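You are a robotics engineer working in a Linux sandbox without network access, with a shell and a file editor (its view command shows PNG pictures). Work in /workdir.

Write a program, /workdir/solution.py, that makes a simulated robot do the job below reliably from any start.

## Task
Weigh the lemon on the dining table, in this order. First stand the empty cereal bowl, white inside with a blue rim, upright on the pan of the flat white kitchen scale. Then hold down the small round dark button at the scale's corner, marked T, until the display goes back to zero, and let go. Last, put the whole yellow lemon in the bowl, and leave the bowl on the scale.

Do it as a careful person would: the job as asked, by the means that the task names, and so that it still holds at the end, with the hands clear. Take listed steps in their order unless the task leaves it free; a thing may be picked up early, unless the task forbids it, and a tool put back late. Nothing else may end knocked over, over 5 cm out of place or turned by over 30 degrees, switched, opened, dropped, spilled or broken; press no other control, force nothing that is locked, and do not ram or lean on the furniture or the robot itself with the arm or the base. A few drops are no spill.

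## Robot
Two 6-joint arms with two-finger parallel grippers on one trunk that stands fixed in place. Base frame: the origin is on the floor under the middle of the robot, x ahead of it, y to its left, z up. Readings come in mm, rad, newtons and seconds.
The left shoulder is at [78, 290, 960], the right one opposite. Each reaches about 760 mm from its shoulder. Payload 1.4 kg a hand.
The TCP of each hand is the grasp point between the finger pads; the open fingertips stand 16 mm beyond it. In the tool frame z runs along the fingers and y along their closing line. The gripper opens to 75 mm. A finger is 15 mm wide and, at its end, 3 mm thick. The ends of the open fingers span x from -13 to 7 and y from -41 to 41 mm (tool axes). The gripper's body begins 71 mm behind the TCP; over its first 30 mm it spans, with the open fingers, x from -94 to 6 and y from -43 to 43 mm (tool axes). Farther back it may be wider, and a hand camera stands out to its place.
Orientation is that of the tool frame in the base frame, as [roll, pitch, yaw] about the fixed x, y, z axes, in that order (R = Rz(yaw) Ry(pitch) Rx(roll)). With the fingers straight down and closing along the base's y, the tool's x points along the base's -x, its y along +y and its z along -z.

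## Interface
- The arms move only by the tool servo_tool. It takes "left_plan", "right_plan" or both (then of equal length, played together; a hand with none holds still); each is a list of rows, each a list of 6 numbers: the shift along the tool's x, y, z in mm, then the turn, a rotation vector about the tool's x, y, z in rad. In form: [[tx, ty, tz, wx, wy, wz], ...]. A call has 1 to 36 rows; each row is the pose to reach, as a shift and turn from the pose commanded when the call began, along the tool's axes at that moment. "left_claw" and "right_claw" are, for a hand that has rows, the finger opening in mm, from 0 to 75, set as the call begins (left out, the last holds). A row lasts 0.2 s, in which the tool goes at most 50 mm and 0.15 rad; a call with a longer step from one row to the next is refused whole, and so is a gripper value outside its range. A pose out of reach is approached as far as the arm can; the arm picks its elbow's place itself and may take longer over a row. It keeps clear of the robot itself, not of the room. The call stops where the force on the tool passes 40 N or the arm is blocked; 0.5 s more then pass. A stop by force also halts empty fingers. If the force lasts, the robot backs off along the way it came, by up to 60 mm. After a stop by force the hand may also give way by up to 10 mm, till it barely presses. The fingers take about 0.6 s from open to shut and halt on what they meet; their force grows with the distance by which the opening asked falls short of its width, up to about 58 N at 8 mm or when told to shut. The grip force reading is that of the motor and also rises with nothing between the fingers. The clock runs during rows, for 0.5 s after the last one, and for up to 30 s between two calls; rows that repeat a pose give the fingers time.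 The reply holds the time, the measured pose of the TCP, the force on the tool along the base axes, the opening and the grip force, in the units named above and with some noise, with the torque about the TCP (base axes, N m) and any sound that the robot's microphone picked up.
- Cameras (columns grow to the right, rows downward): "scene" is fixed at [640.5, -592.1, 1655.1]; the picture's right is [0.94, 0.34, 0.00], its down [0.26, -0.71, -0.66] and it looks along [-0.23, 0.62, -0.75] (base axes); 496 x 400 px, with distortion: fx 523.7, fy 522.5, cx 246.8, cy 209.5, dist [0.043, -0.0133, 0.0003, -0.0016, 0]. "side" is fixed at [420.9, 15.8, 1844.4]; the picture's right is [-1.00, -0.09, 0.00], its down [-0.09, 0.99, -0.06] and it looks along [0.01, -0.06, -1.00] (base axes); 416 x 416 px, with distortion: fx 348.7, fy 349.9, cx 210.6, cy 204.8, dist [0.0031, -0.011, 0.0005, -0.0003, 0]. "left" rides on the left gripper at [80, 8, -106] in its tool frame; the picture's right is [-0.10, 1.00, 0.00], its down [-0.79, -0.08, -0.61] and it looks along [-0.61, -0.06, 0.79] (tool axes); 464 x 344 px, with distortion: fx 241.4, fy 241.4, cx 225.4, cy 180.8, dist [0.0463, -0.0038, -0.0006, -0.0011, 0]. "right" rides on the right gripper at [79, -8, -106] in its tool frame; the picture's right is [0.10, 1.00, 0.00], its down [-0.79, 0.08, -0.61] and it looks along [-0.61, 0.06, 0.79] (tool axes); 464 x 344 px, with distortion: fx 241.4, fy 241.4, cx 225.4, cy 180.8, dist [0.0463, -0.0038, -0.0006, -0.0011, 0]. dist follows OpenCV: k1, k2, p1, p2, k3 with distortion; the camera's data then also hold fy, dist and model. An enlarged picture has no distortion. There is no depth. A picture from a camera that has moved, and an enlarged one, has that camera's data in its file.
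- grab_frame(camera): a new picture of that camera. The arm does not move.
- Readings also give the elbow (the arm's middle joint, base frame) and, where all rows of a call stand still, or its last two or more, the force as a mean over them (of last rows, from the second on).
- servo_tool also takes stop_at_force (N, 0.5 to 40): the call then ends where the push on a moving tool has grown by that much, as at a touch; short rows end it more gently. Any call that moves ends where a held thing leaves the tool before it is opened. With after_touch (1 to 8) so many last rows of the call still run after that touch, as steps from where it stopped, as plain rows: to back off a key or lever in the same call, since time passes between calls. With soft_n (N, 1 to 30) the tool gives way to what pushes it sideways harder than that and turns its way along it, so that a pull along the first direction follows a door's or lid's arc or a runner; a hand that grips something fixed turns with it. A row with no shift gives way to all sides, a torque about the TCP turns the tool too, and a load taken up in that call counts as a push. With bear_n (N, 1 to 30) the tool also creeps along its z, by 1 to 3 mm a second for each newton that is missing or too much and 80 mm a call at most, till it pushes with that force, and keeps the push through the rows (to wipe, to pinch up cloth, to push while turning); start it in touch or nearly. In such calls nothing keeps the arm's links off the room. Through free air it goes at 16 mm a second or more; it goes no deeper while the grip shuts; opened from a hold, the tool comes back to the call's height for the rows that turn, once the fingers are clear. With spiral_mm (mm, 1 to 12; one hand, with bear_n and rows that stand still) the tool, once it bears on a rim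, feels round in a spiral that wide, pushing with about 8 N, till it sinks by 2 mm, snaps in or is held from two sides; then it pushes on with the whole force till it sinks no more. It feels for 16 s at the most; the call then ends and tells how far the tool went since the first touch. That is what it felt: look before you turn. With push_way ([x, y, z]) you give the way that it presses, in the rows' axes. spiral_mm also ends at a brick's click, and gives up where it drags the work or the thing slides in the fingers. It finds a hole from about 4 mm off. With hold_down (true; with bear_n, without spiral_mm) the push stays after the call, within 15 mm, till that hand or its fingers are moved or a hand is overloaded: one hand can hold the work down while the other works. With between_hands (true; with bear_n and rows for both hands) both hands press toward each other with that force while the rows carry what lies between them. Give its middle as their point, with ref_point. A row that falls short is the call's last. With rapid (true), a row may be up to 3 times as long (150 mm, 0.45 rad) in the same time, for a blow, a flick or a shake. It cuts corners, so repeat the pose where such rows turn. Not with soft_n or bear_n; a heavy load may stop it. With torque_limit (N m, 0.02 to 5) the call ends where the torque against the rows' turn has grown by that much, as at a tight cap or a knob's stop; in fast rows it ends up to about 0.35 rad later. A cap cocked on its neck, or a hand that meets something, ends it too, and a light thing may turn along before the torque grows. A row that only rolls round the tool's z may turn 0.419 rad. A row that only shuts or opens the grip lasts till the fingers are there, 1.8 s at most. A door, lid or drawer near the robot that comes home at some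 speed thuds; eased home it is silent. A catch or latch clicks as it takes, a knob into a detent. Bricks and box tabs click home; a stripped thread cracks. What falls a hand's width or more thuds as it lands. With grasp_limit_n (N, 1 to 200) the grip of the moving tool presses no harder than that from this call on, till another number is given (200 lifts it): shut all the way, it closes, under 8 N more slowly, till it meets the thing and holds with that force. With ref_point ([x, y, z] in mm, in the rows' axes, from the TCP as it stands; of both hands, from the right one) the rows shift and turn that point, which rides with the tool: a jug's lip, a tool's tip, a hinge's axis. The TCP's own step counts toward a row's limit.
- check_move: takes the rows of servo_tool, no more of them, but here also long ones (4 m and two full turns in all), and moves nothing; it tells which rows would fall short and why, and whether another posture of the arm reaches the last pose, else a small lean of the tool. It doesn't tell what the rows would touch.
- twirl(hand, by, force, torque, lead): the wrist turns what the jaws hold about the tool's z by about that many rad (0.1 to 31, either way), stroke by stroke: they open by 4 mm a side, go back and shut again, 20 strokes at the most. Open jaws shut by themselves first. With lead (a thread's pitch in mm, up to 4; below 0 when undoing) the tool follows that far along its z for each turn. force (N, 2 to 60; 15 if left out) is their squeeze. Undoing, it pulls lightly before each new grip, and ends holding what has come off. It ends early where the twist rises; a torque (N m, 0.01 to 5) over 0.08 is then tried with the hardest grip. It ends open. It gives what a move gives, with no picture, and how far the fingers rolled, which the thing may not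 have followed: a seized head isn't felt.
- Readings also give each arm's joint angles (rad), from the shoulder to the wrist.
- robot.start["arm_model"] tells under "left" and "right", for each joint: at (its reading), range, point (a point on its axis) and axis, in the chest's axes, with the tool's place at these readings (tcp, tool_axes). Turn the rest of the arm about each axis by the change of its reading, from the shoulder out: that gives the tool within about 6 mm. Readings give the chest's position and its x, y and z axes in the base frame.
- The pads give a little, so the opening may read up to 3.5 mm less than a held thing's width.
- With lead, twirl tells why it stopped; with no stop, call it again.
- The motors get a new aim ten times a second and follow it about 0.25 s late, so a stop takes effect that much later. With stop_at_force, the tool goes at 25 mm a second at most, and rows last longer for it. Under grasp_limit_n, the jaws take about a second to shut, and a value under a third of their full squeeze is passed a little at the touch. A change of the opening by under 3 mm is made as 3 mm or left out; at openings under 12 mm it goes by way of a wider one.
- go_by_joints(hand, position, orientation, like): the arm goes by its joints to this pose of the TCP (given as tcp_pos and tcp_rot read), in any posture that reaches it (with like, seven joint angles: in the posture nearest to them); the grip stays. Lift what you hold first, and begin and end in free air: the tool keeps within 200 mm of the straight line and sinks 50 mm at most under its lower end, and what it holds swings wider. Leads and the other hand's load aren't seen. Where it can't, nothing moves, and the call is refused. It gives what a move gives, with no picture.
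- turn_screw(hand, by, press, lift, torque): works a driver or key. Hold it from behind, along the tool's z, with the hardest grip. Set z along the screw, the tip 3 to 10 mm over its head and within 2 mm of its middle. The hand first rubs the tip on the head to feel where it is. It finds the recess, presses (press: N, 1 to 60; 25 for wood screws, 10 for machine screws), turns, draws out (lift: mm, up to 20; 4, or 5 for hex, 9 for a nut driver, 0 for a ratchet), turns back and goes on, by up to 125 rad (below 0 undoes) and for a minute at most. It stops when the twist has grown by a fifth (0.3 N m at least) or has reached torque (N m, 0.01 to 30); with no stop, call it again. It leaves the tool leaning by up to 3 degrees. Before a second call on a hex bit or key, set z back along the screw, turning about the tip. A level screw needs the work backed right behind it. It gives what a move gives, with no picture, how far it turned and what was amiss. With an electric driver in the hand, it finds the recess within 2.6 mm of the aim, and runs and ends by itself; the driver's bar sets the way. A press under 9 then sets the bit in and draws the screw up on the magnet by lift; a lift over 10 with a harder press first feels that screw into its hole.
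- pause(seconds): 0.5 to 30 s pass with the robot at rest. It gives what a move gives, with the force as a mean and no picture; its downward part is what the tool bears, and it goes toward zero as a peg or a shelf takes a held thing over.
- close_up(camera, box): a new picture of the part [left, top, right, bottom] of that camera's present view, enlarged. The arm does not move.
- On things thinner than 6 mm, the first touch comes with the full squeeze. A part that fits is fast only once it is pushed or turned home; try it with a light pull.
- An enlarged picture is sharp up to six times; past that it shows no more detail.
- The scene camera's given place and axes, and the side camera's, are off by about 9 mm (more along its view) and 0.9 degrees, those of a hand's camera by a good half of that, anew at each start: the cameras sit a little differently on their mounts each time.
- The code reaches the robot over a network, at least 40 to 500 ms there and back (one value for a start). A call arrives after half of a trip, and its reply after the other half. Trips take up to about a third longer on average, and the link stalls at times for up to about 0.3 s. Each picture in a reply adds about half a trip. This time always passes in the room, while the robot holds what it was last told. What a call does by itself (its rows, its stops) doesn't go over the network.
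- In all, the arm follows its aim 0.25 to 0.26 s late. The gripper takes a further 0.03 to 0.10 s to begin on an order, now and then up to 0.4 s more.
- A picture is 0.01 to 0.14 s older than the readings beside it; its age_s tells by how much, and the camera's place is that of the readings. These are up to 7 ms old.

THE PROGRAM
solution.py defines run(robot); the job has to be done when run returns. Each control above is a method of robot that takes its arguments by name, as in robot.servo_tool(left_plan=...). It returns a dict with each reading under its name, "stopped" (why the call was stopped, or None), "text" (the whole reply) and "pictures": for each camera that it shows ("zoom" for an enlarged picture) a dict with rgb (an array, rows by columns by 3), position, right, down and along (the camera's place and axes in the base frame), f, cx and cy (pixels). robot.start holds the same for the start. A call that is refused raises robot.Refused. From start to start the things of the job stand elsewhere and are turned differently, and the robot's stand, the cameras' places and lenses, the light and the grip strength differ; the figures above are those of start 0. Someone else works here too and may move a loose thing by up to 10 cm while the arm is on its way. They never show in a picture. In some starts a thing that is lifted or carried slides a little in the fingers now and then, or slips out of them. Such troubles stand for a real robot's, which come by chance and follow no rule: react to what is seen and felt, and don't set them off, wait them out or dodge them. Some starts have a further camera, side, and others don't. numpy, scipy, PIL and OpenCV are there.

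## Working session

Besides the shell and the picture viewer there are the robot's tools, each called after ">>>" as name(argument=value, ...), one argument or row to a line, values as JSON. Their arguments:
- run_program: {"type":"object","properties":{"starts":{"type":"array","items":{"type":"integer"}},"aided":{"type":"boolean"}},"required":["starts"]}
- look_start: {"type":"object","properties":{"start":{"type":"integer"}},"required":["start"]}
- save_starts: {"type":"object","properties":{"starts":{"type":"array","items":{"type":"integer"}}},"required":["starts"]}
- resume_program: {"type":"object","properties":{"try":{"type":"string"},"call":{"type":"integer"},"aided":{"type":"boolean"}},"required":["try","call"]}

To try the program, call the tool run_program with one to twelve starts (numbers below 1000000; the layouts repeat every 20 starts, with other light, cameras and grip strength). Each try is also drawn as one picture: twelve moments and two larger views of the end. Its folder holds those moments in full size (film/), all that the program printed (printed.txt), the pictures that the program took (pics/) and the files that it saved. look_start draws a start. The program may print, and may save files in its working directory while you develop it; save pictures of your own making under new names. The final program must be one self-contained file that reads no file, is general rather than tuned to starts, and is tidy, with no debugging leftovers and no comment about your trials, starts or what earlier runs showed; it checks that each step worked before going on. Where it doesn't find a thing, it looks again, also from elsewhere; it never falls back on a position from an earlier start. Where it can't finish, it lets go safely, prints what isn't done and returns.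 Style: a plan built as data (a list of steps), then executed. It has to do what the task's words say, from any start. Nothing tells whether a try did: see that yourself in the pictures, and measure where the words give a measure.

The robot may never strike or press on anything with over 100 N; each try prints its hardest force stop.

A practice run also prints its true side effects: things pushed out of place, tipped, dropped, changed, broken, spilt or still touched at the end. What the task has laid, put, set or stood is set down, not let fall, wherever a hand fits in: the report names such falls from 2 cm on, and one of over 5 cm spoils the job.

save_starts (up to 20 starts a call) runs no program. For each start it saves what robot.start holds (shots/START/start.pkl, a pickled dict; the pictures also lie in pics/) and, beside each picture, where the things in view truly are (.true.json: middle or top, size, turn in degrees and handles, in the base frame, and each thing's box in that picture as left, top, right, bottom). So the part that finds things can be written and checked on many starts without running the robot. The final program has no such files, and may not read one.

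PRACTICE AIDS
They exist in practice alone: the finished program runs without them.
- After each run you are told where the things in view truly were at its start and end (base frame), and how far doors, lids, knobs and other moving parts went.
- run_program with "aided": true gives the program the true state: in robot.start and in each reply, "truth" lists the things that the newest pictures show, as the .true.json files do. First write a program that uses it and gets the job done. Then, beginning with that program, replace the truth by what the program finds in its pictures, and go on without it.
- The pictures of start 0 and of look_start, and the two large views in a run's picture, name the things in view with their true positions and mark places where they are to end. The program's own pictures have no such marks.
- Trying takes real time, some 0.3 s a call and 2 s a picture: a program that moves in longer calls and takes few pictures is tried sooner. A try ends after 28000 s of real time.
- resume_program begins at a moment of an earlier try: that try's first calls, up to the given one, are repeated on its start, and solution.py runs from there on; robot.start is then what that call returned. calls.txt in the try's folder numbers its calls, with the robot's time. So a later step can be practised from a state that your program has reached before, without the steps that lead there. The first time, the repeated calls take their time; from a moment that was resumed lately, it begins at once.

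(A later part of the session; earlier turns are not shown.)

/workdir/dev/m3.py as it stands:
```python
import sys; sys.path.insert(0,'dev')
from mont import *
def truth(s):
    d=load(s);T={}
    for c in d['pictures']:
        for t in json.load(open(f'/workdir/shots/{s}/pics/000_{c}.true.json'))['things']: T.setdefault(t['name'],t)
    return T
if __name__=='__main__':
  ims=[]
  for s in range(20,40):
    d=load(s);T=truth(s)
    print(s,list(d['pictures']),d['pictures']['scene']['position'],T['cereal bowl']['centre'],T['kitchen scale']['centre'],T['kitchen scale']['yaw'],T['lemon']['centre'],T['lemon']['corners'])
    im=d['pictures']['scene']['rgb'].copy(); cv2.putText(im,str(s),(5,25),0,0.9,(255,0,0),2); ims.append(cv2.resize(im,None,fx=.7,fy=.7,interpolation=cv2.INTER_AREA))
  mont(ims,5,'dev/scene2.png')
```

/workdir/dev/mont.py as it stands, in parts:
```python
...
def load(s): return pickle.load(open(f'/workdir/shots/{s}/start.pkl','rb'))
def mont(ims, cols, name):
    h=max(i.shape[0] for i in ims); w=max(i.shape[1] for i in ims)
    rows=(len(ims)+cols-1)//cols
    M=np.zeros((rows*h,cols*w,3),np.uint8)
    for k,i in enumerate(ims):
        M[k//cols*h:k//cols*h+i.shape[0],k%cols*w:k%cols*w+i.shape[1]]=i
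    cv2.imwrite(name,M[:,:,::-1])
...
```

View /workdir/dev/show.png

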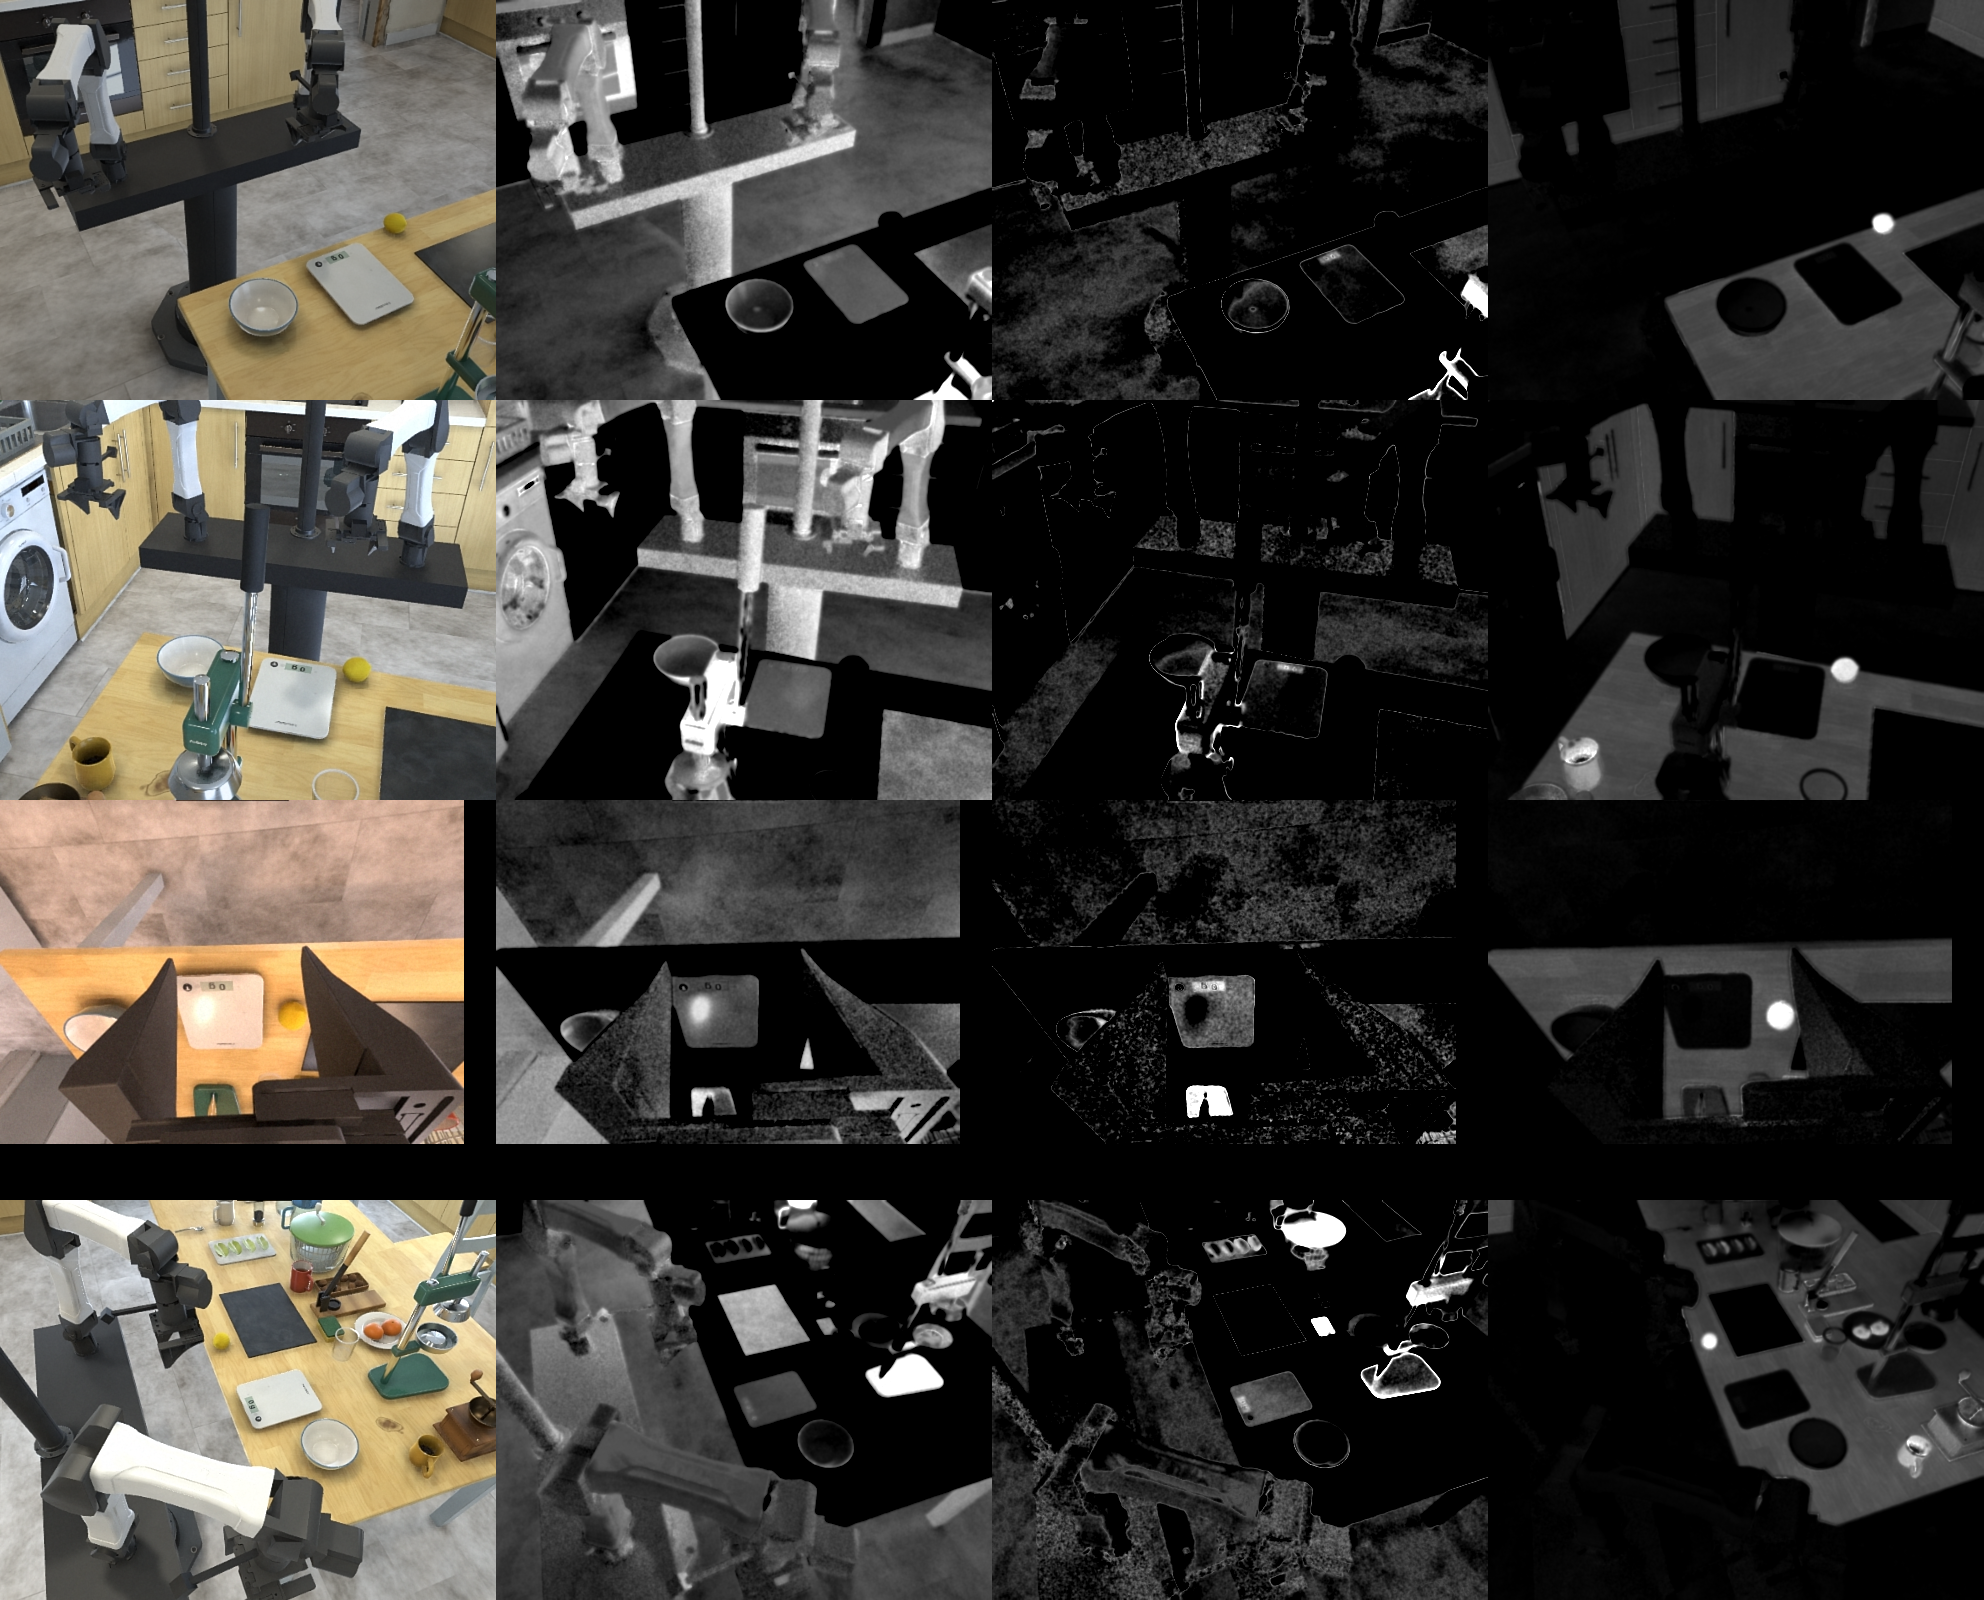

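```bash
mkdir -p /workdir/src; cd /workdir; cat > src/a_head.py <<'E'
"""Weigh the lemon: stand the bowl on the scale, tare, and lay the lemon in the bowl.

The fixed cameras tell roughly where things are. Each grasp, press and set-down is then aimed
with the camera of the hand that does it, by fitting the outline of the thing to its picture.
Lengths are in mm, angles in rad and forces in N.
"""
from collections import namedtuple
from functools import cached_property

import cv2
import numpy as np
from scipy.optimize import least_squares
from scipy.spatial.transform import Rotation

UP = np.array([0.0, 0.0, 1.0])
TABLE = 750.0  # usual height of a dining table: the first guess of every fit

# The scale's frame lies in the middle of its top, with x pointing away from the display.
SCALE_HALF = np.array([110.0, 85.0])
SCALE_CORNER = 20.0
SCALE_HEIGHT = 18.0
SCALE_PLATE = 5.0
PAN = np.array([18.0, 0.0, 0.0])
PAN_HALF = np.array([70.0, 73.0])
BUTTON = np.array([-86.0, -55.0, 3.0])
BUTTON_RADIUS = 9.0
DISPLAY = np.array([-86.0, 0.0, 0.0])
DISPLAY_HALF = np.array([12.0, 30.0])

# The bowl's frame lies in the middle of its rim.
RIM_RADIUS = 73.0
RIM_BEAD = 2.0
BOWL_DEPTH = 59.0
BOWL_FLOOR = 6.0
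FOOT_RADIUS = 36.0
WALL_SLOPE = np.radians(19.0)

LEMON_RADIUS = 27.0
LEMON_HALF_LENGTH = 31.0

# A finger in the tool's frame, as sections: z, least x, greatest x, thickness.
FINGER = np.array([[16, -6, 5, 3], [-11, -29, 7, 8], [-38, -50, 7, 21], [-56, -94, 7, 30]], float)
FINGERTIP = np.array([0.0, 0.0, 16.0])
FINGER_APEX = np.array([5.0, 1.5, 16.0])  # the corner that the hand's camera sees; y from the pad
OPEN = 75.0

Pose = namedtuple("Pose", "at axes")


class Trouble(Exception):
    """A step did not work out."""


# ---------------------------------------------------------------- geometry

def unit(vector):
    return vector / np.linalg.norm(vector, axis=-1, keepdims=True)


def length(vector):
    return float(np.linalg.norm(vector))


def turn(vector):
    return Rotation.from_rotvec(vector).as_matrix()


def turn_vector(matrix):
    return Rotation.from_matrix(matrix).as_rotvec()


def turn_between(a, b):
    """The shortest turn that takes direction a to direction b."""
    axis = np.cross(a, b)
    return turn(axis * np.arctan2(length(axis), a @ b) / max(length(axis), 1e-9))


def heading(vector):
    return float(np.arctan2(vector[1], vector[0]))


def level(angle):
    """The horizontal direction(s) with this heading."""
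    return np.stack([np.cos(angle), np.sin(angle), np.zeros_like(angle)], axis=-1)


def tilt(pose):
    return float(np.arccos(np.clip(pose.axes[2, 2], -1, 1)))


def place(pose, points):
    """Points given in the frame of pose, in the frame that pose is given in."""
    return pose.at + points @ pose.axes.T


def local(pose, points):
    return (points - pose.at) @ pose.axes


def shifted(pose, by):
    return Pose(pose.at + by, pose.axes)


def ramp(value, low, high):
    return np.clip((value - low) / (high - low), 0, 1)


def circle(count):
    return level(np.linspace(0, 2 * np.pi, count, endpoint=False))


def rounded_box(half, corner, spacing):
    """Points round a flat box with rounded corners, and their outward directions."""
    points, outward = [], []
    for quarter in range(4):
        out, along = level(np.array([quarter, quarter + 1]) * np.pi / 2)
        depth, span = np.abs(out[:2]) @ half - corner, np.abs(along[:2]) @ half - corner
        for step in np.linspace(-span, span, 2 * int(2 * span / spacing) + 1)[1::2]:
            points.append((depth + corner) * out + step * along)
            outward.append(out)
        for bend in np.linspace(0, np.pi / 2, 2 * int(1.6 * corner / spacing) + 1)[1::2]:
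            outward.append(np.cos(bend) * out + np.sin(bend) * along)
            points.append(depth * out + span * along + corner * outward[-1])
    return np.array(points), np.array(outward)


def finger_sections(gap):
    """Corners of the cross sections of both fingers, in the tool's frame."""
    return np.array([[[[x, side * (gap / 2 + y), z] for x in (back, front) for y in (0, thick)]
                      for z, back, front, thick in FINGER] for side in (-1, 1)])


def body_corners(gap):
    half = max(52.0, gap / 2 + 34)
    return np.array([[x, y, z] for x in (-94, 12) for y in (-half, half) for z in (-100, -56)])

E
cat > src/b_view.py <<'E'

# ---------------------------------------------------------------- pictures

def white_balance(rgb):
    """Channel gains that make the nearly grey parts of a picture grey."""
    colour = rgb.reshape(-1, 3) + 4.0
    cast = np.log(colour / colour[:, 1:2])
    grey = (np.abs(cast).max(1) < 0.25) & (colour[:, 1] > 90) & (colour.max(1) < 250)
    return np.exp(-np.median(cast[grey], axis=0)) if grey.sum() > 500 else np.ones(3)


def picture_pose(picture):
    axes = np.column_stack([picture["right"], picture["down"], picture["along"]])
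    return Pose(np.array(picture["position"], float), Rotation.from_matrix(axes).as_matrix())


class View:
    """A picture, the camera that took it, and maps of the colours that matter here."""

    def __init__(self, picture, gains, camera=None):
        self.camera = camera or picture_pose(picture)
        self.focal = np.array([picture["f"], picture.get("fy", picture["f"])], float)
        self.centre = np.array([picture["cx"], picture["cy"]], float)
        self.lens = np.array(picture.get("dist", np.zeros(5)), float)
        self.rgb = ((picture["rgb"] + 4.0) * gains).astype(np.float32)
        self.size = np.array(self.rgb.shape[1::-1])
        self.free = np.ones(self.rgb.shape[:2], np.float32)
        self.light = self.rgb @ np.float32([0.3, 0.59, 0.11])
        red, green, blue = np.log(cv2.GaussianBlur(self.rgb, (0, 0), 0.8)).transpose(2, 0, 1)
        self.redness, self.blueness = red - green, blue - green

    @cached_property
    def white(self):
        return (ramp(self.blueness, -0.26, -0.16) * ramp(self.redness, 0.16, 0.09)
                * ramp(self.blueness - self.redness, 0.26, 0.16) * ramp(self.light, 85, 125))

    @cached_property
    def blue(self):
        return ramp(self.blueness - self.redness, 0.08, 0.25) * ramp(self.light, 50, 75)

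    @cached_property
    def green(self):
        return (ramp(-self.redness - self.blueness, 0.05, 0.11) * ramp(self.redness, 0.0, -0.04)
                * ramp(self.blueness, -0.22, -0.14) * ramp(self.light, 70, 100))

    @cached_property
    def yellow(self):
        return ramp(self.blueness, -0.65, -0.95) * ramp(self.redness, 0.36, 0.28)

    @cached_property
    def dark(self):
        return ramp(self.light, 150, 100)

    def project(self, points):
        inside = local(self.camera, points)
        depth = np.maximum(inside[..., 2], 1.0)
        x, y = np.clip(inside[..., 0] / depth, -2, 2), np.clip(inside[..., 1] / depth, -2, 2)
        k1, k2, p1, p2, k3 = self.lens
        r2 = x * x + y * y
        swell = 1 + r2 * (k1 + r2 * (k2 + r2 * k3))
        bent = np.stack([x * swell + 2 * p1 * x * y + p2 * (r2 + 2 * x * x),
                         y * swell + 2 * p2 * x * y + p1 * (r2 + 2 * y * y)], axis=-1)
        return self.centre + self.focal * bent

    def rays(self, pixels):
        flat = ((np.reshape(pixels, (-1, 1, 2)) - self.centre) / self.focal).astype(np.float64)
        flat = cv2.undistortPoints(flat, np.eye(3), self.lens).reshape(-1, 2)
        return unit(np.column_stack([flat, np.ones(len(flat))])) @ self.camera.axes.T

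    def pixels_per_mm(self, point):
        return self.focal[0] / np.maximum(local(self.camera, point)[..., 2], 1.0)

    def sample(self, image, pixels):
        """Values of an image at these places; zero outside it."""
        grid = pixels.reshape(-1, pixels.shape[-2], 2).astype(np.float32)
        return cv2.remap(image, grid, None, cv2.INTER_LINEAR).reshape(pixels.shape[:-1])

    def hide(self, points, margin=3):
        """Leave out of account what lies behind the convex body with these corners."""
        pixels = self.project(points.reshape(-1, 3))
        hull = cv2.convexHull(np.round(pixels).astype(np.int32))
        cv2.fillConvexPoly(self.free, hull, 0)
        cv2.polylines(self.free, [hull], True, 0, 2 * margin)

    def hide_gripper(self, tool, gap):
        margin = int(self.focal[0] / 80)
        for finger in finger_sections(gap):
            for piece in zip(finger, finger[1:]):
                self.hide(place(tool, np.array(piece)), margin)
        self.hide(place(tool, body_corners(gap)), margin)

    def box_round(self, point, radius):
        """The part of the picture that shows this ball, or None if it lies outside."""
        middle, half = self.project(point), radius * self.pixels_per_mm(point)
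        low, high = np.maximum(middle - half, 0), np.minimum(middle + half, self.size)
        return [int(edge) for edge in (*low, *high)] if min(high - low) > max(half, 12) else None


def find_apex(view, expected):
    """The pixel at the end of the dark finger that points up near the expected one."""
    reach = int(view.focal[0] / 9)
    left, top = np.maximum(np.round(expected).astype(int) - reach, 0)
    patch = cv2.resize(view.light[top:top + 2 * reach, left:left + 2 * reach], None, fx=4, fy=4,
                       interpolation=cv2.INTER_CUBIC)
    finger = np.percentile(patch[-8:], 15)
    ground = np.percentile(patch[:len(patch) // 4], 50)
    if ground < finger + 35:
        return None
    _, parts = cv2.connectedComponents((patch < (finger + ground) / 2).astype(np.uint8))
    base = parts[-1][parts[-1] > 0]
    if not len(base):
        return None
    rows, columns = np.nonzero(parts == np.bincount(base).argmax())
    mm = 4 * view.focal[0] / 147
    end = rows < rows.min() + 2 * mm
    if rows.min() == 0 or np.ptp(columns[end]) > 6 * mm:
        return None
    return np.array([left, top]) + (np.array([columns[end].mean(), rows.min() - 0.5]) - 1.5) / 4


def camera_mount(view, gap):
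    """The camera's pose on the tool, corrected by where it shows the open fingertips.

    The view's camera has to be given in the tool's frame.
    """
    tips = np.array([FINGER_APEX * [1, side, 1] + [0, side * gap / 2, 0] for side in (-1, 1)])
    found = [find_apex(view, pixel) for pixel in view.project(tips)]
    if any(pixel is None for pixel in found):
        return None
    rays, given = view.rays(np.array(found)), view.camera

    def corrected(change):
        return Pose(given.at + change[:3], turn(change[3] * given.axes[:, 2]) @ given.axes)

    def misfit(change):
        camera = corrected(change)
        return np.cross(rays @ given.axes @ camera.axes.T, tips - camera.at).ravel()

    change = least_squares(misfit, np.zeros(4)).x
    return corrected(change) if length(change[:3]) < 30 and abs(change[3]) < 0.045 else None

E
cat > dev/lib.py <<'E'
import sys,pickle,glob,json,time; sys.path.insert(0,'/workdir/dev')
import warnings
from mont import load,mont
from m3 import truth
exec(''.join(open(f).read() for f in sorted(glob.glob('/workdir/src/[a-z]_*.py'))),globals())
np.set_printoptions(precision=2,suppress=True,linewidth=200)
def read_tool(r,side): return Pose(np.array(r[side+'_tcp_pos']),Rotation.from_euler('xyz',r[side+'_tcp_rot']).as_matrix())
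def rel(a,b): return Pose(local(a,b.at),a.axes.T@b.axes)
E
cat > dev/t_apex.py <<'E'
from lib import *
out=[];ims=[]
for s in range(40):
    d=load(s)
    for side in ('left','right'):
        p=d['pictures'][side]; cam=rel(read_tool(d,side),picture_pose(p))
        v=View(p,white_balance(p['rgb']),cam)
        m=camera_mount(v,75)
        if m is None: print(s,side,'none'); continue
        out.append(np.r_[local(cam,m.at),np.degrees(turn_vector(cam.axes.T@m.axes))[2],cam.at,side=='left'])
        if s in(0,7,11,4):
            v.camera=m; v.hide_gripper(Pose(np.zeros(3),np.eye(3)),75)
            im=p['rgb'].copy(); im[cv2.morphologyEx(v.free,cv2.MORPH_GRADIENT,np.ones((2,2)))>0]=(255,0,0); ims.append(im)
out=np.array(out)
for k in (1,0):
    o=out[out[:,-1]==k]; print(len(o),'mean',o.mean(0),'\n   sd',o.std(0),'\n  min',o.min(0),'\n  max',o.max(0))
mont(ims,4,'/workdir/dev/show.png')
E
cd dev; python3 t_apex.py
```

```text
10 left none
13 left none
15 left none
16 left none
16 right none
19 left none
30 left none
35 left none
33 mean [  -0.66    0.89    1.1    -0.01   79.51    7.95 -105.58    1.  ] 
   sd [3.19 2.89 5.66 0.38 0.66 0.66 0.23 0.  ] 
  min [  -7.15   -6.83  -11.98   -0.72   77.99    6.77 -106.05    1.  ] 
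  max [   5.89    7.95   14.69    0.71   80.7     8.85 -104.62    1.  ]
39 mean [   0.43    1.52    1.01    0.08   79.57   -7.72 -105.3     0.  ] 
   sd [3.7  3.72 6.61 0.35 0.31 0.32 0.24 0.  ] 
  min [  -7.46   -5.79   -8.91   -0.5    79.05   -8.41 -105.66    0.  ] 
  max [   7.77    8.1    17.65    0.78   80.29   -7.2  -104.59    0.  ]
```

View /workdir/dev/show.png

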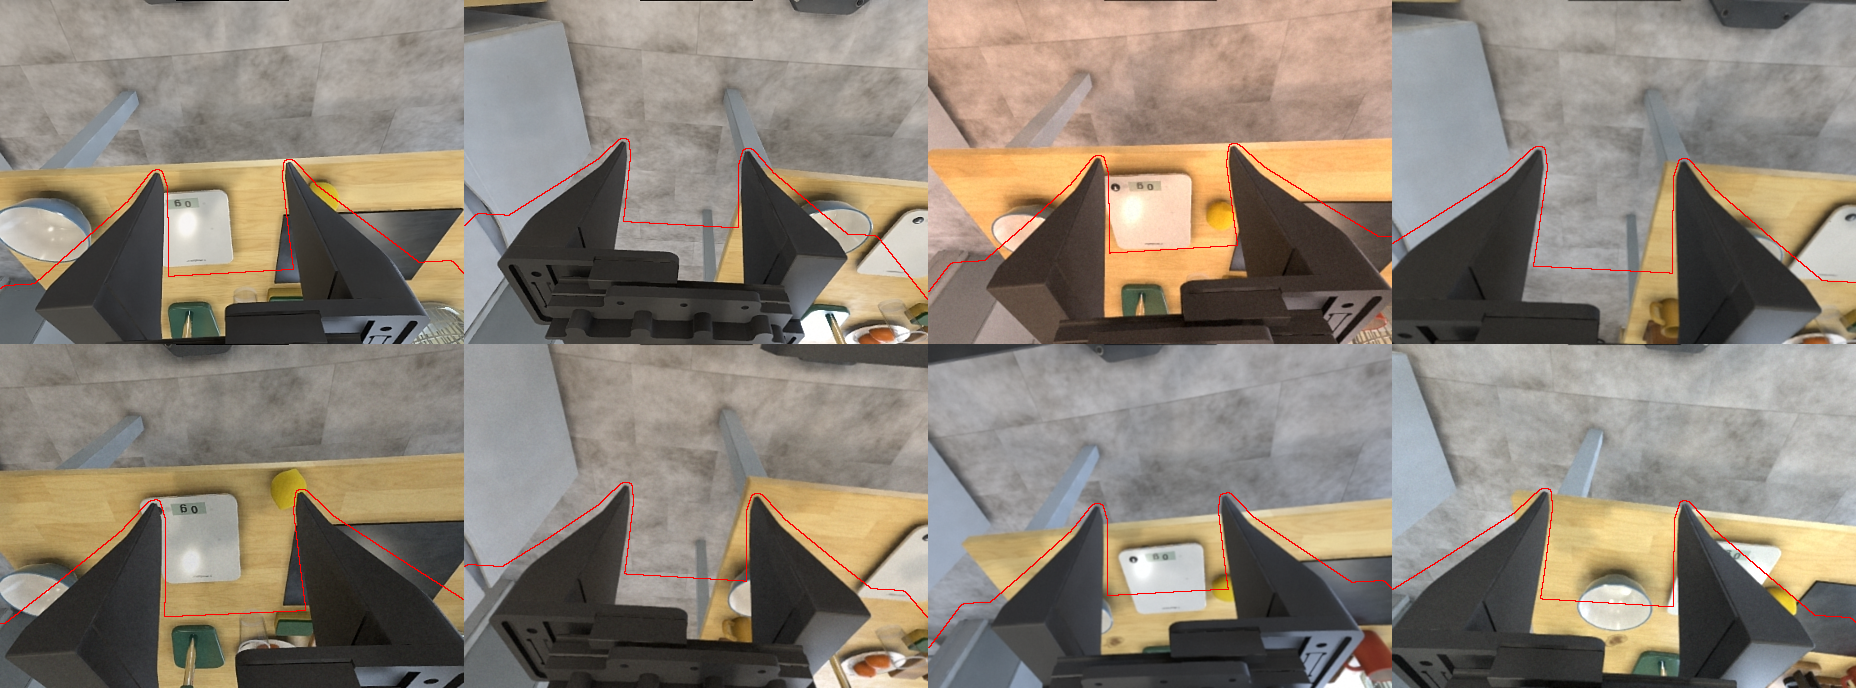

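```bash
cd /workdir; python3 - <<'E'
s=open('src/a_head.py').read()
s=s.replace("[[16, -6, 5, 3], [-11, -29, 7, 8], [-38, -50, 7, 21], [-56, -94, 7, 30]]","[[16, -6, 5, 3], [-11, -29, 7, 8], [-38, -52, 7, 20], [-58, -94, 7, 28]]")
s=s.replace("FINGER_APEX = np.array([5.0, 1.5, 16.0])","FINGER_APEX = np.array([6.0, 1.2, 16.0])")
s=s.replace("""    half = max(52.0, gap / 2 + 34)
    return np.array([[x, y, z] for x in (-94, 12) for y in (-half, half) for z in (-100, -56)])""","""    half = max(48.0, gap / 2 + 28)
    return np.array([[x, y, z] for x in (-94, 7) for y in (-half, half) for z in (-100, -64)])""")
open('src/a_head.py','w').write(s)
E
cat > src/c_find.py <<'E'

# ---------------------------------------------------------------- finding things

Edge = namedtuple("Edge", "points outward image sign test")
Fit = namedtuple("Fit", "pose shares found")


def scale_probes(view):
    """Points of the scale with a map of how well a pixel suits them, and their weight."""
    inner = rounded_box(SCALE_HALF - 7, SCALE_CORNER - 7, 25)[0]
    middle = rounded_box(SCALE_HALF - 45, 10, 40)[0] + [15, 0, 0]
    outer = rounded_box(SCALE_HALF + 7, SCALE_CORNER + 7, 25)[0]
    display = DISPLAY + np.array([[x, y, 0] for x in (-6, 6) for y in (-24, -8, 8, 24)])
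    other = (1 - view.white) * (1 - view.blue)
    return [(inner, view.white - other, 1.0), (middle, view.white - other, 0.3),
            (outer, other - view.white, 1.0), (display, view.green - 0.3, 0.5),
            (BUTTON + 5 * circle(4), view.dark * ramp(view.blueness, -0.3, -0.2) - 0.3, 0.25)]


def bowl_probes(view):
    rim = cv2.dilate(view.blue * cv2.dilate(view.white, np.ones((7, 7))), np.ones((3, 3)))
    inside = 2 * view.white - 1
    return [(circle(24) * (RIM_RADIUS - 9), inside, 1.0), (circle(8) * 35, inside, 0.4),
            (circle(24) * (RIM_RADIUS + 9), -inside, 0.7), (circle(36) * RIM_RADIUS, rim, 1.0)]


def lemon_probes(view):
    ripe = view.yellow * ramp(view.redness, 0.24, 0.17)
    return [(np.vstack([circle(8) * 17, circle(3) * 6]), 2 * ripe - 1, 1.0),
            (circle(12) * 52, 1 - 2 * view.yellow, 0.5)]


def weigh_probes(view, probes, blur):
    """A function that scores many poses at once by the colours that their probes fall on."""
    maps = [(points, cv2.GaussianBlur(image * view.free, (0, 0), blur), weight)
            for points, image, weight in probes]

    def score(places, axes):
        total = np.zeros(len(places))
        for points, image, weight in maps:
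            spots = places[:, None] + points @ axes.transpose(0, 2, 1)
            total += weight * view.sample(image, view.project(spots)).mean(1)
        return total
    return score


def sweep(view, probes, middle, half, headings, step):
    """The likeliest few level poses in a stretch of the table."""
    score = weigh_probes(view, probes, max(0.7, 0.3 * step * view.pixels_per_mm(middle)))
    offsets = [np.arange(-(extent // step), extent // step + 1) * step for extent in half]
    places = middle + np.array([[x, y, 0] for x in offsets[0] for y in offsets[1]])
    turns = np.array([turn(UP * angle) for angle in headings])
    scores = np.array([score(places, axes[None]) for axes in turns])
    poses = []
    for _ in range(3):
        which, where = np.unravel_index(scores.argmax(), scores.shape)
        if scores[which, where] <= 0:
            break
        poses.append(Pose(places[where], turns[which]))
        alike = np.cos(np.array(headings) - headings[which]) > 0
        scores[np.ix_(alike, np.linalg.norm(places - places[where], axis=1) < 40)] = 0
    return poses


def home_in(view, probes, pose, spread):
    """Shift and turn a rough pose till its probes fall on the right colours."""
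    chance = np.random.default_rng(0)
    mean, scatter = np.zeros(6), np.eye(6)
    for blur in (5.0, 2.5, 1.2):
        score = weigh_probes(view, probes, max(0.7, blur * view.pixels_per_mm(pose.at)))
        for _ in range(4):
            draws = chance.multivariate_normal(mean, scatter, 500)
            moves = draws * spread
            merit = score(pose.at + moves[:, :3], turn(moves[:, 3:]) @ pose.axes)
            best = draws[np.argsort(0.01 * (draws ** 2).sum(1) - merit)[:40]]
            mean, scatter = best.mean(0), 1.2 * np.cov(best.T) + 0.001 * np.eye(6)
    return moved(pose, mean * spread)


def moved(pose, move):
    return Pose(pose.at + move[:3], turn(move[3:]) @ pose.axes)


def scale_edges(view, pose):
    """The edges of plate, display and button as this view shows them."""
    eye = local(pose, view.camera.at)

    def skirted(points, outward, drop):
        facing = ((eye - points) * outward).sum(1) > 0
        return points - drop * facing[:, None] * UP, outward

    plate = skirted(*rounded_box(SCALE_HALF, SCALE_CORNER, 7), SCALE_PLATE)
    display, outward = rounded_box(DISPLAY_HALF, 0, 4)
    button = skirted(BUTTON + BUTTON_RADIUS * circle(20), circle(20), BUTTON[2])
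    red, blue = (np.ascontiguousarray(view.rgb[..., channel]) for channel in (0, 2))
    return [Edge(*plate, blue, -1, (view.white, 1 - view.white)),
            Edge(DISPLAY + display, outward, red, 1, (view.green, view.white)),
            Edge(*button, view.light, 1, (view.dark, view.white))]


def bowl_edges(view, pose):
    """The line where the white inside of the bowl meets its blue rim."""
    radial = circle(90)
    sight = unit(radial * RIM_RADIUS - local(pose, view.camera.at))
    outward = unit(np.cross(sight, np.cross(UP, radial)))
    red = np.ascontiguousarray(view.rgb[..., 0])
    tint = cv2.dilate(ramp(view.blueness - view.redness, -0.03, 0.1), np.ones((3, 3)))
    return [Edge(radial * RIM_RADIUS - RIM_BEAD * outward, outward, red, -1, (view.white, tint))]


def trace(view, pose, edge, reach):
    """Look across an edge for its step. Gives pixels, normals, which were in view, which found."""
    points = place(pose, edge.points)
    pixels = view.project(points)
    outward = view.project(points + 0.2 * edge.outward @ pose.axes.T) - pixels
    along = view.project(points + 0.2 * np.cross(UP, edge.outward) @ pose.axes.T) - pixels
    along = unit(along + 1e-9)
    normals = along[:, ::-1] * [1, -1]
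    normals *= np.where((normals * outward).sum(1) < 0, -1, 1)[:, None]
    steps = np.arange(-reach - 4, reach + 4.1, 0.5)
    line = pixels[:, None] + steps[:, None] * normals[:, None]
    profile = sum(view.sample(edge.image, line + side * along[:, None]) for side in (-1, 0, 1)) / 3
    before, after = profile[:, :-4], profile[:, 4:]
    rise = (edge.sign * (after - before) / (after + before + 40))[:, 4:-4]
    free = view.sample(view.free, line) > 0.99
    inner, outer = (view.sample(image, line) for image in edge.test)
    suits = np.maximum(inner[:, :-12], inner[:, 2:-10]) * np.maximum(outer[:, 12:], outer[:, 9:-3])
    steps = steps[6:-6]
    merit = rise * (suits > 0.15) * free[:, 2:-10] * free[:, 10:-2]
    best = (np.minimum(merit, 0.05 + 0.3 * merit) * np.exp(-0.5 * (steps / reach) ** 2)).argmax(1)
    rows = np.arange(len(best))
    near = np.clip(best[:, None] + np.arange(-3, 4), 0, len(steps) - 1)
    peak = np.maximum(rise[rows[:, None], near] - 0.5 * rise[rows, best][:, None], 1e-9)
    offset = (peak * steps[near]).sum(1) / peak.sum(1)
    in_view = free[:, len(free[0]) // 2]
    return pixels + offset[:, None] * normals, normals, in_view, merit[rows, best] > 0.02


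def fit_edges(view, edges_of, guess, start, spread):
    """The pose near guess whose edges lie on those of the picture, beginning at start."""
    move = np.concatenate([start.at - guess.at, turn_vector(start.axes @ guess.axes.T)]) / spread
    zoom = max(1.0, view.pixels_per_mm(guess.at) / 1.5)
    for reach in np.round(np.array([7, 5, 3, 3, 2]) * zoom):
        pose = moved(guess, move * spread)
        edges = edges_of(view, pose)
        traces = [trace(view, pose, edge, reach) for edge in edges]
        points = np.vstack([edge.points for edge in edges])
        pixels, normals, in_view, found = (np.concatenate(part) for part in zip(*traces))

        def gaps(trial):
            seen = view.project(place(moved(guess, trial * spread), points))
            return ((seen - pixels) * normals).sum(1)

        for _ in range(4):
            gap = gaps(move)
            slope = np.column_stack([(gaps(move + 1e-3 * e) - gap) / 1e-3 for e in np.eye(6)])
            weight = found / (1 + (gap / (0.25 * reach)) ** 2) / zoom ** 2
            move = move - np.linalg.solve(slope.T * weight @ slope + np.eye(6),
                                          slope.T * weight @ gap + move)
    close = found & in_view & (np.abs(gaps(move)) < 1.2 * zoom)
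    cuts = np.cumsum([len(edge.points) for edge in edges])[:-1]
    parts = list(zip(np.split(close, cuts), np.split(in_view, cuts)))
    return Fit(moved(guess, move * spread), [hit.sum() / max(seen.sum(), 1) for hit, seen in parts],
               [hit.mean() for hit, _ in parts])


def spread_of(shift, rise, lean, swing):
    """How far a pose may lie from its guess: mm sideways and up, degrees of lean and heading."""
    return np.array([shift, shift, rise, *np.radians([lean, lean, swing])])


def best_fit(view, probes, edges_of, guesses, spread):
    fits = [fit_edges(view, edges_of, guess, start, spread) for guess in guesses
            for start in (guess, home_in(view, probes, guess, spread))]
    return sorted(fits, key=lambda fit: -sum(fit.found))


def fit_scale(view, guesses, spread):
    """The scale's pose near one of the guesses, if plate, display and button bear it out."""
    for fit in best_fit(view, scale_probes(view), scale_edges, guesses, spread):
        (plate, display, button), found = fit.shares, fit.found
        if plate > 0.45 and found[0] > 0.15 and max(display, button) > 0.5 and sum(found[1:]) > 0.5:
            return fit.pose
    return None


def fit_bowl(view, guesses, spread):
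    for fit in best_fit(view, bowl_probes(view), bowl_edges, guesses, spread):
        if fit.shares[0] > 0.65 and fit.found[0] > 0.35:
            return fit.pose
    return None


def lemon_outline(view, guess):
    """Sight lines along the edge of the yellow patch at guess, and the share of it that is seen."""
    size = LEMON_RADIUS * view.pixels_per_mm(guess)
    count, parts, stats, middles = cv2.connectedComponentsWithStats(
        ((view.yellow > 0.5) & (view.free > 0)).astype(np.uint8))
    area = stats[1:, cv2.CC_STAT_AREA] / (np.pi * size ** 2)
    away = np.linalg.norm(middles[1:] - view.project(guess), axis=1) / size
    fitting = (area > 0.3) & (area < 2.5) & (away < 2)
    if not fitting.any():
        return None
    patch = parts == 1 + np.where(fitting, away, np.inf).argmin()
    if np.median(view.redness[patch]) > 0.21 or np.median(view.blueness[patch]) > -0.95:
        return None
    outline = cv2.findContours(patch.astype(np.uint8), cv2.RETR_EXTERNAL, cv2.CHAIN_APPROX_NONE)
    pixels = max(outline[0], key=len)[:, 0].astype(float)
    clear = cv2.erode(view.free, np.ones((5, 5)), borderValue=0)
    pixels = pixels[view.sample(clear, pixels) > 0.5]
    return view.rays(pixels) if len(pixels) > 2.5 * size else None


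def fit_lemon(view, guess, spread):
    """The lemon's pose, with x along its length, from its outline."""
    rays = lemon_outline(view, guess.at)
    if rays is None:
        return None
    radii = np.array([LEMON_HALF_LENGTH, LEMON_RADIUS, LEMON_RADIUS])
    grain = max(1.5, 1 / view.pixels_per_mm(guess.at)) * np.sqrt(len(rays) / 12)

    def gaps(pose):
        eye, lines = local(pose, view.camera.at) / radii, unit(rays @ pose.axes / radii)
        return (np.linalg.norm(np.cross(lines, eye), axis=1) - 1) * LEMON_RADIUS

    def pose_of(trial):
        return Pose(guess.at + trial[:3], turn(UP * trial[3]) @ guess.axes)

    def misfit(trial):
        return np.concatenate([gaps(pose_of(trial)) / grain, trial / spread[[0, 1, 2, 5]]])

    middle = unit(rays.mean(0))
    start = view.camera.at + middle * (middle @ (guess.at - view.camera.at)) - guess.at
    best = min((least_squares(misfit, [*start, angle]) for angle in (0, 1, -1)),
               key=lambda result: result.cost)
    pose = pose_of(best.x)
    return pose if np.median(np.abs(gaps(pose))) < 3 else None

E
cat > dev/t_fixed.py <<'E'
from lib import *
rng=range(int(sys.argv[1]),int(sys.argv[2]))
for s in rng:
    d=load(s);T=truth(s)
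    for c in ('scene','side'):
        p=d['pictures'][c]; v=View(p,white_balance(p['rgb'])); t0=time.time()
        mid=np.array([550,0,0.]);half=(260,520)
        sp=spread_of(10,5,1,6)
        g=sweep(v,scale_probes(v),mid+UP*768,half,np.radians(np.arange(0,360,15)),12)
        fits=best_fit(v,scale_probes(v),scale_edges,g,sp); f=fits[0]
        o=f'{s} {c} scale {f.pose.at-T["kitchen scale"]["centre"]-UP*9} {np.degrees(heading(f.pose.axes[:,0])):.0f} {np.array(f.shares)} {np.array(f.found)}'
        g=sweep(v,bowl_probes(v),mid+UP*809,half,[0],7)
        fits=best_fit(v,bowl_probes(v),bowl_edges,g,sp); f=fits[0]
        wrong=max([x.shares[0] for x in fits if length(x.pose.at-T["cereal bowl"]["centre"])>70]+[0])
        o+=f' bowl {f.pose.at-T["cereal bowl"]["centre"]-UP*28} {f.shares[0]:.2f} {f.found[0]:.2f} w{wrong:.2f}'
        g=sweep(v,lemon_probes(v),mid+UP*777,half,[0],7)
        ls=[fit_lemon(v,x,spread_of(30,5,1,500)) for x in g]
        o+=f' lemon {[np.round(l.at-T["lemon"]["centre"]) for l in ls if l is not None][:1]} {time.time()-t0:.1f}s'
        print(o)
E
cd dev; python3 t_fixed.py 0 14
```

```text
0 scene scale [-3.45 10.17  6.73] 0 [1. 1. 1.] [1. 1. 1.] bowl [-3.55  9.31  1.65] 1.00 1.00 w0.08 lemon [array([-6., 21., -0.])] 1.1s
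0 side scale [7.71 4.84 2.53] -0 [1. 1. 1.] [1. 1. 1.] bowl [ 7.07  4.06 -1.2 ] 0.74 0.74 w0.30 lemon [array([ 8.,  5., -2.])] 1.0s
1 scene scale [ 0.46  0.07 -5.44] -1 [1. 1. 1.] [1. 1. 1.] bowl [-0.88 -1.06  0.61] 1.00 1.00 w0.13 lemon [array([ 3., -3., -4.])] 1.0s
1 side scale [ -5.96 -11.    -6.87] -0 [1.   0.98 1.  ] [1.   0.98 1.  ] bowl [-8.55 -9.86 -1.06] 1.00 1.00 w0.10 lemon [array([ -5., -14.,  -3.])] 1.0s
2 scene scale [-1.76 15.33  0.6 ] 0 [1. 1. 1.] [1. 1. 1.] bowl [-3.28 10.5   2.41] 1.00 1.00 w0.10 lemon [array([-1., 20., -2.])] 1.0s
2 side scale [4.49 1.31 2.84] 1 [1.   0.95 1.  ] [1.   0.95 1.  ] bowl [6.07 0.27 1.84] 1.00 1.00 w0.19 lemon [array([ 1.,  1., -2.])] 1.0s
3 scene scale [11.44 -1.88 -7.76] -0 [1. 1. 1.] [1. 1. 1.] bowl [11.03 -2.12 -0.73] 1.00 1.00 w0.10 lemon [array([16., -5., -5.])] 1.0s
3 side scale [3.45 0.91 2.52] -0 [0.87 0.26 0.75] [0.87 0.26 0.75] bowl [2.7  0.93 0.08] 0.47 0.47 w0.16 lemon [array([ 5.,  2., -1.])] 1.0s
4 scene scale [ 0.99 -3.09  0.01] -0 [1.   0.95 1.  ] [1.   0.95 1.  ] bowl [ 2.07 -5.06  2.66] 1.00 1.00 w0.30 lemon [array([ 0., -2., -2.])] 1.0s
4 side scale [ 7.55 -8.01  6.02] 0 [1. 1. 1.] [1. 1. 1.] bowl [ 8.37 -8.55  6.14] 1.00 1.00 w0.19 lemon [array([ 7., -6., -3.])] 0.9s
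5 scene scale [-12.9    0.09   7.33] 1 [1.   0.93 1.  ] [1.   0.93 1.  ] bowl [-14.81  -0.65   1.67] 0.88 0.88 w0.32 lemon [array([-30.,  11.,  -4.])] 1.0s
5 side scale [-0.15 -8.04 -4.98] 0 [1.   0.93 1.  ] [1.   0.93 1.  ] bowl [ 0.95 -7.44 -1.27] 0.72 0.72 w0.31 lemon [array([ -0., -10.,  -2.])] 1.0s
6 scene scale [-11.67  -2.82   8.62] -1 [1.   0.95 1.  ] [1.   0.95 1.  ] bowl [-22.52  -8.11   1.91] 0.86 0.86 w0.34 lemon [array([-18.,  -3.,  -5.])] 1.0s
6 side scale [ 0.48 -4.87 -3.22] -0 [1.   0.95 1.  ] [1.   0.95 1.  ] bowl [ 0.17 -3.57 -0.39] 0.82 0.82 w0.19 lemon [array([ 1., -5., -3.])] 1.0s
7 scene scale [-4.75 -2.5  -8.07] 0 [1.   0.93 1.  ] [1.   0.93 1.  ] bowl [ 2.61  7.02 -0.1 ] 1.00 1.00 w0.24 lemon [array([-3., -3., -7.])] 1.0s
7 side scale [ 5.95 11.25 -2.28] 0 [1.   0.98 1.  ] [1.   0.98 1.  ] bowl [ 6.06 10.22 -0.88] 1.00 1.00 w0.12 lemon [array([ 6., 10., -3.])] 1.0s
8 scene scale [-15.83  -3.02  10.03] 1 [1.   0.98 1.  ] [1.   0.98 1.  ] bowl [-16.26  -2.86   1.91] 1.00 1.00 w0.22 lemon [array([-27.,   9.,  -2.])] 1.0s
8 side scale [-3.06 -5.35 -5.32] 1 [0.92 0.95 1.  ] [0.92 0.95 1.  ] bowl [-2.79 -3.66 -1.06] 0.58 0.58 w0.12 lemon [array([ -8., -10.,  -2.])] 0.9s
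9 scene scale [28.37 -9.07 -9.53] 0 [1.   0.93 1.  ] [1.   0.93 1.  ] bowl [ 29.82 -12.64  -0.74] 1.00 1.00 w0.23 lemon [array([ 30., -18.,  -3.])] 0.9s
9 side scale [20.65 -0.12 -0.43] 0 [1. 1. 1.] [1. 1. 1.] bowl [20.64 -0.   -0.78] 1.00 1.00 w0.17 lemon [array([20.,  0., -2.])] 1.0s
10 scene scale [-3.14 -6.2  -6.29] -0 [1. 1. 1.] [1. 1. 1.] bowl [-3.81 -6.02 -1.99] 1.00 1.00 w0.31 lemon [array([ 2., -7., -3.])] 1.0s
10 side scale [ 6.05 -4.78 -5.28] 0 [1. 1. 1.] [1. 1. 1.] bowl [ 6.48 -2.71 -1.3 ] 0.88 0.88 w0.26 lemon [array([ 5., -6., -5.])] 1.0s
11 scene scale [-3.34 -1.61 -2.02] 1 [1.   0.98 1.  ] [1.   0.98 1.  ] bowl [ 1.07 -2.98 -0.77] 1.00 1.00 w0.16 lemon [array([-7.,  1., -2.])] 1.0s
11 side scale [-2.79  1.45 -6.77] 0 [1. 1. 1.] [1. 1. 1.] bowl [-2.94 -0.15 -1.03] 1.00 1.00 w0.07 lemon [array([-4., -2., -3.])] 0.9s
12 scene scale [-0.    5.58  2.85] -0 [1. 1. 1.] [1. 1. 1.] bowl [-1.93  3.42  2.29] 1.00 1.00 w0.21 lemon [array([-1.,  7., -3.])] 1.0s
12 side scale [3.68 7.65 5.31] -0 [1. 1. 1.] [1. 1. 1.] bowl [3.4  6.85 1.9 ] 1.00 1.00 w0.04 lemon [array([ 4., 13., -2.])] 1.0s
13 scene scale [-12.01 -13.97  -9.45] -0 [0.93 0.9  1.  ] [0.93 0.9  1.  ] bowl [-6.83 -9.52 -1.83] 0.78 0.78 w0.30 lemon [array([  0., -15.,  -5.])] 1.0s
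13 side scale [  5.25 -10.1    6.16] -0 [1.   0.95 1.  ] [1.   0.95 1.  ] bowl [  4.35 -11.84   1.24] 1.00 1.00 w0.09 lemon [] 0.9s
```

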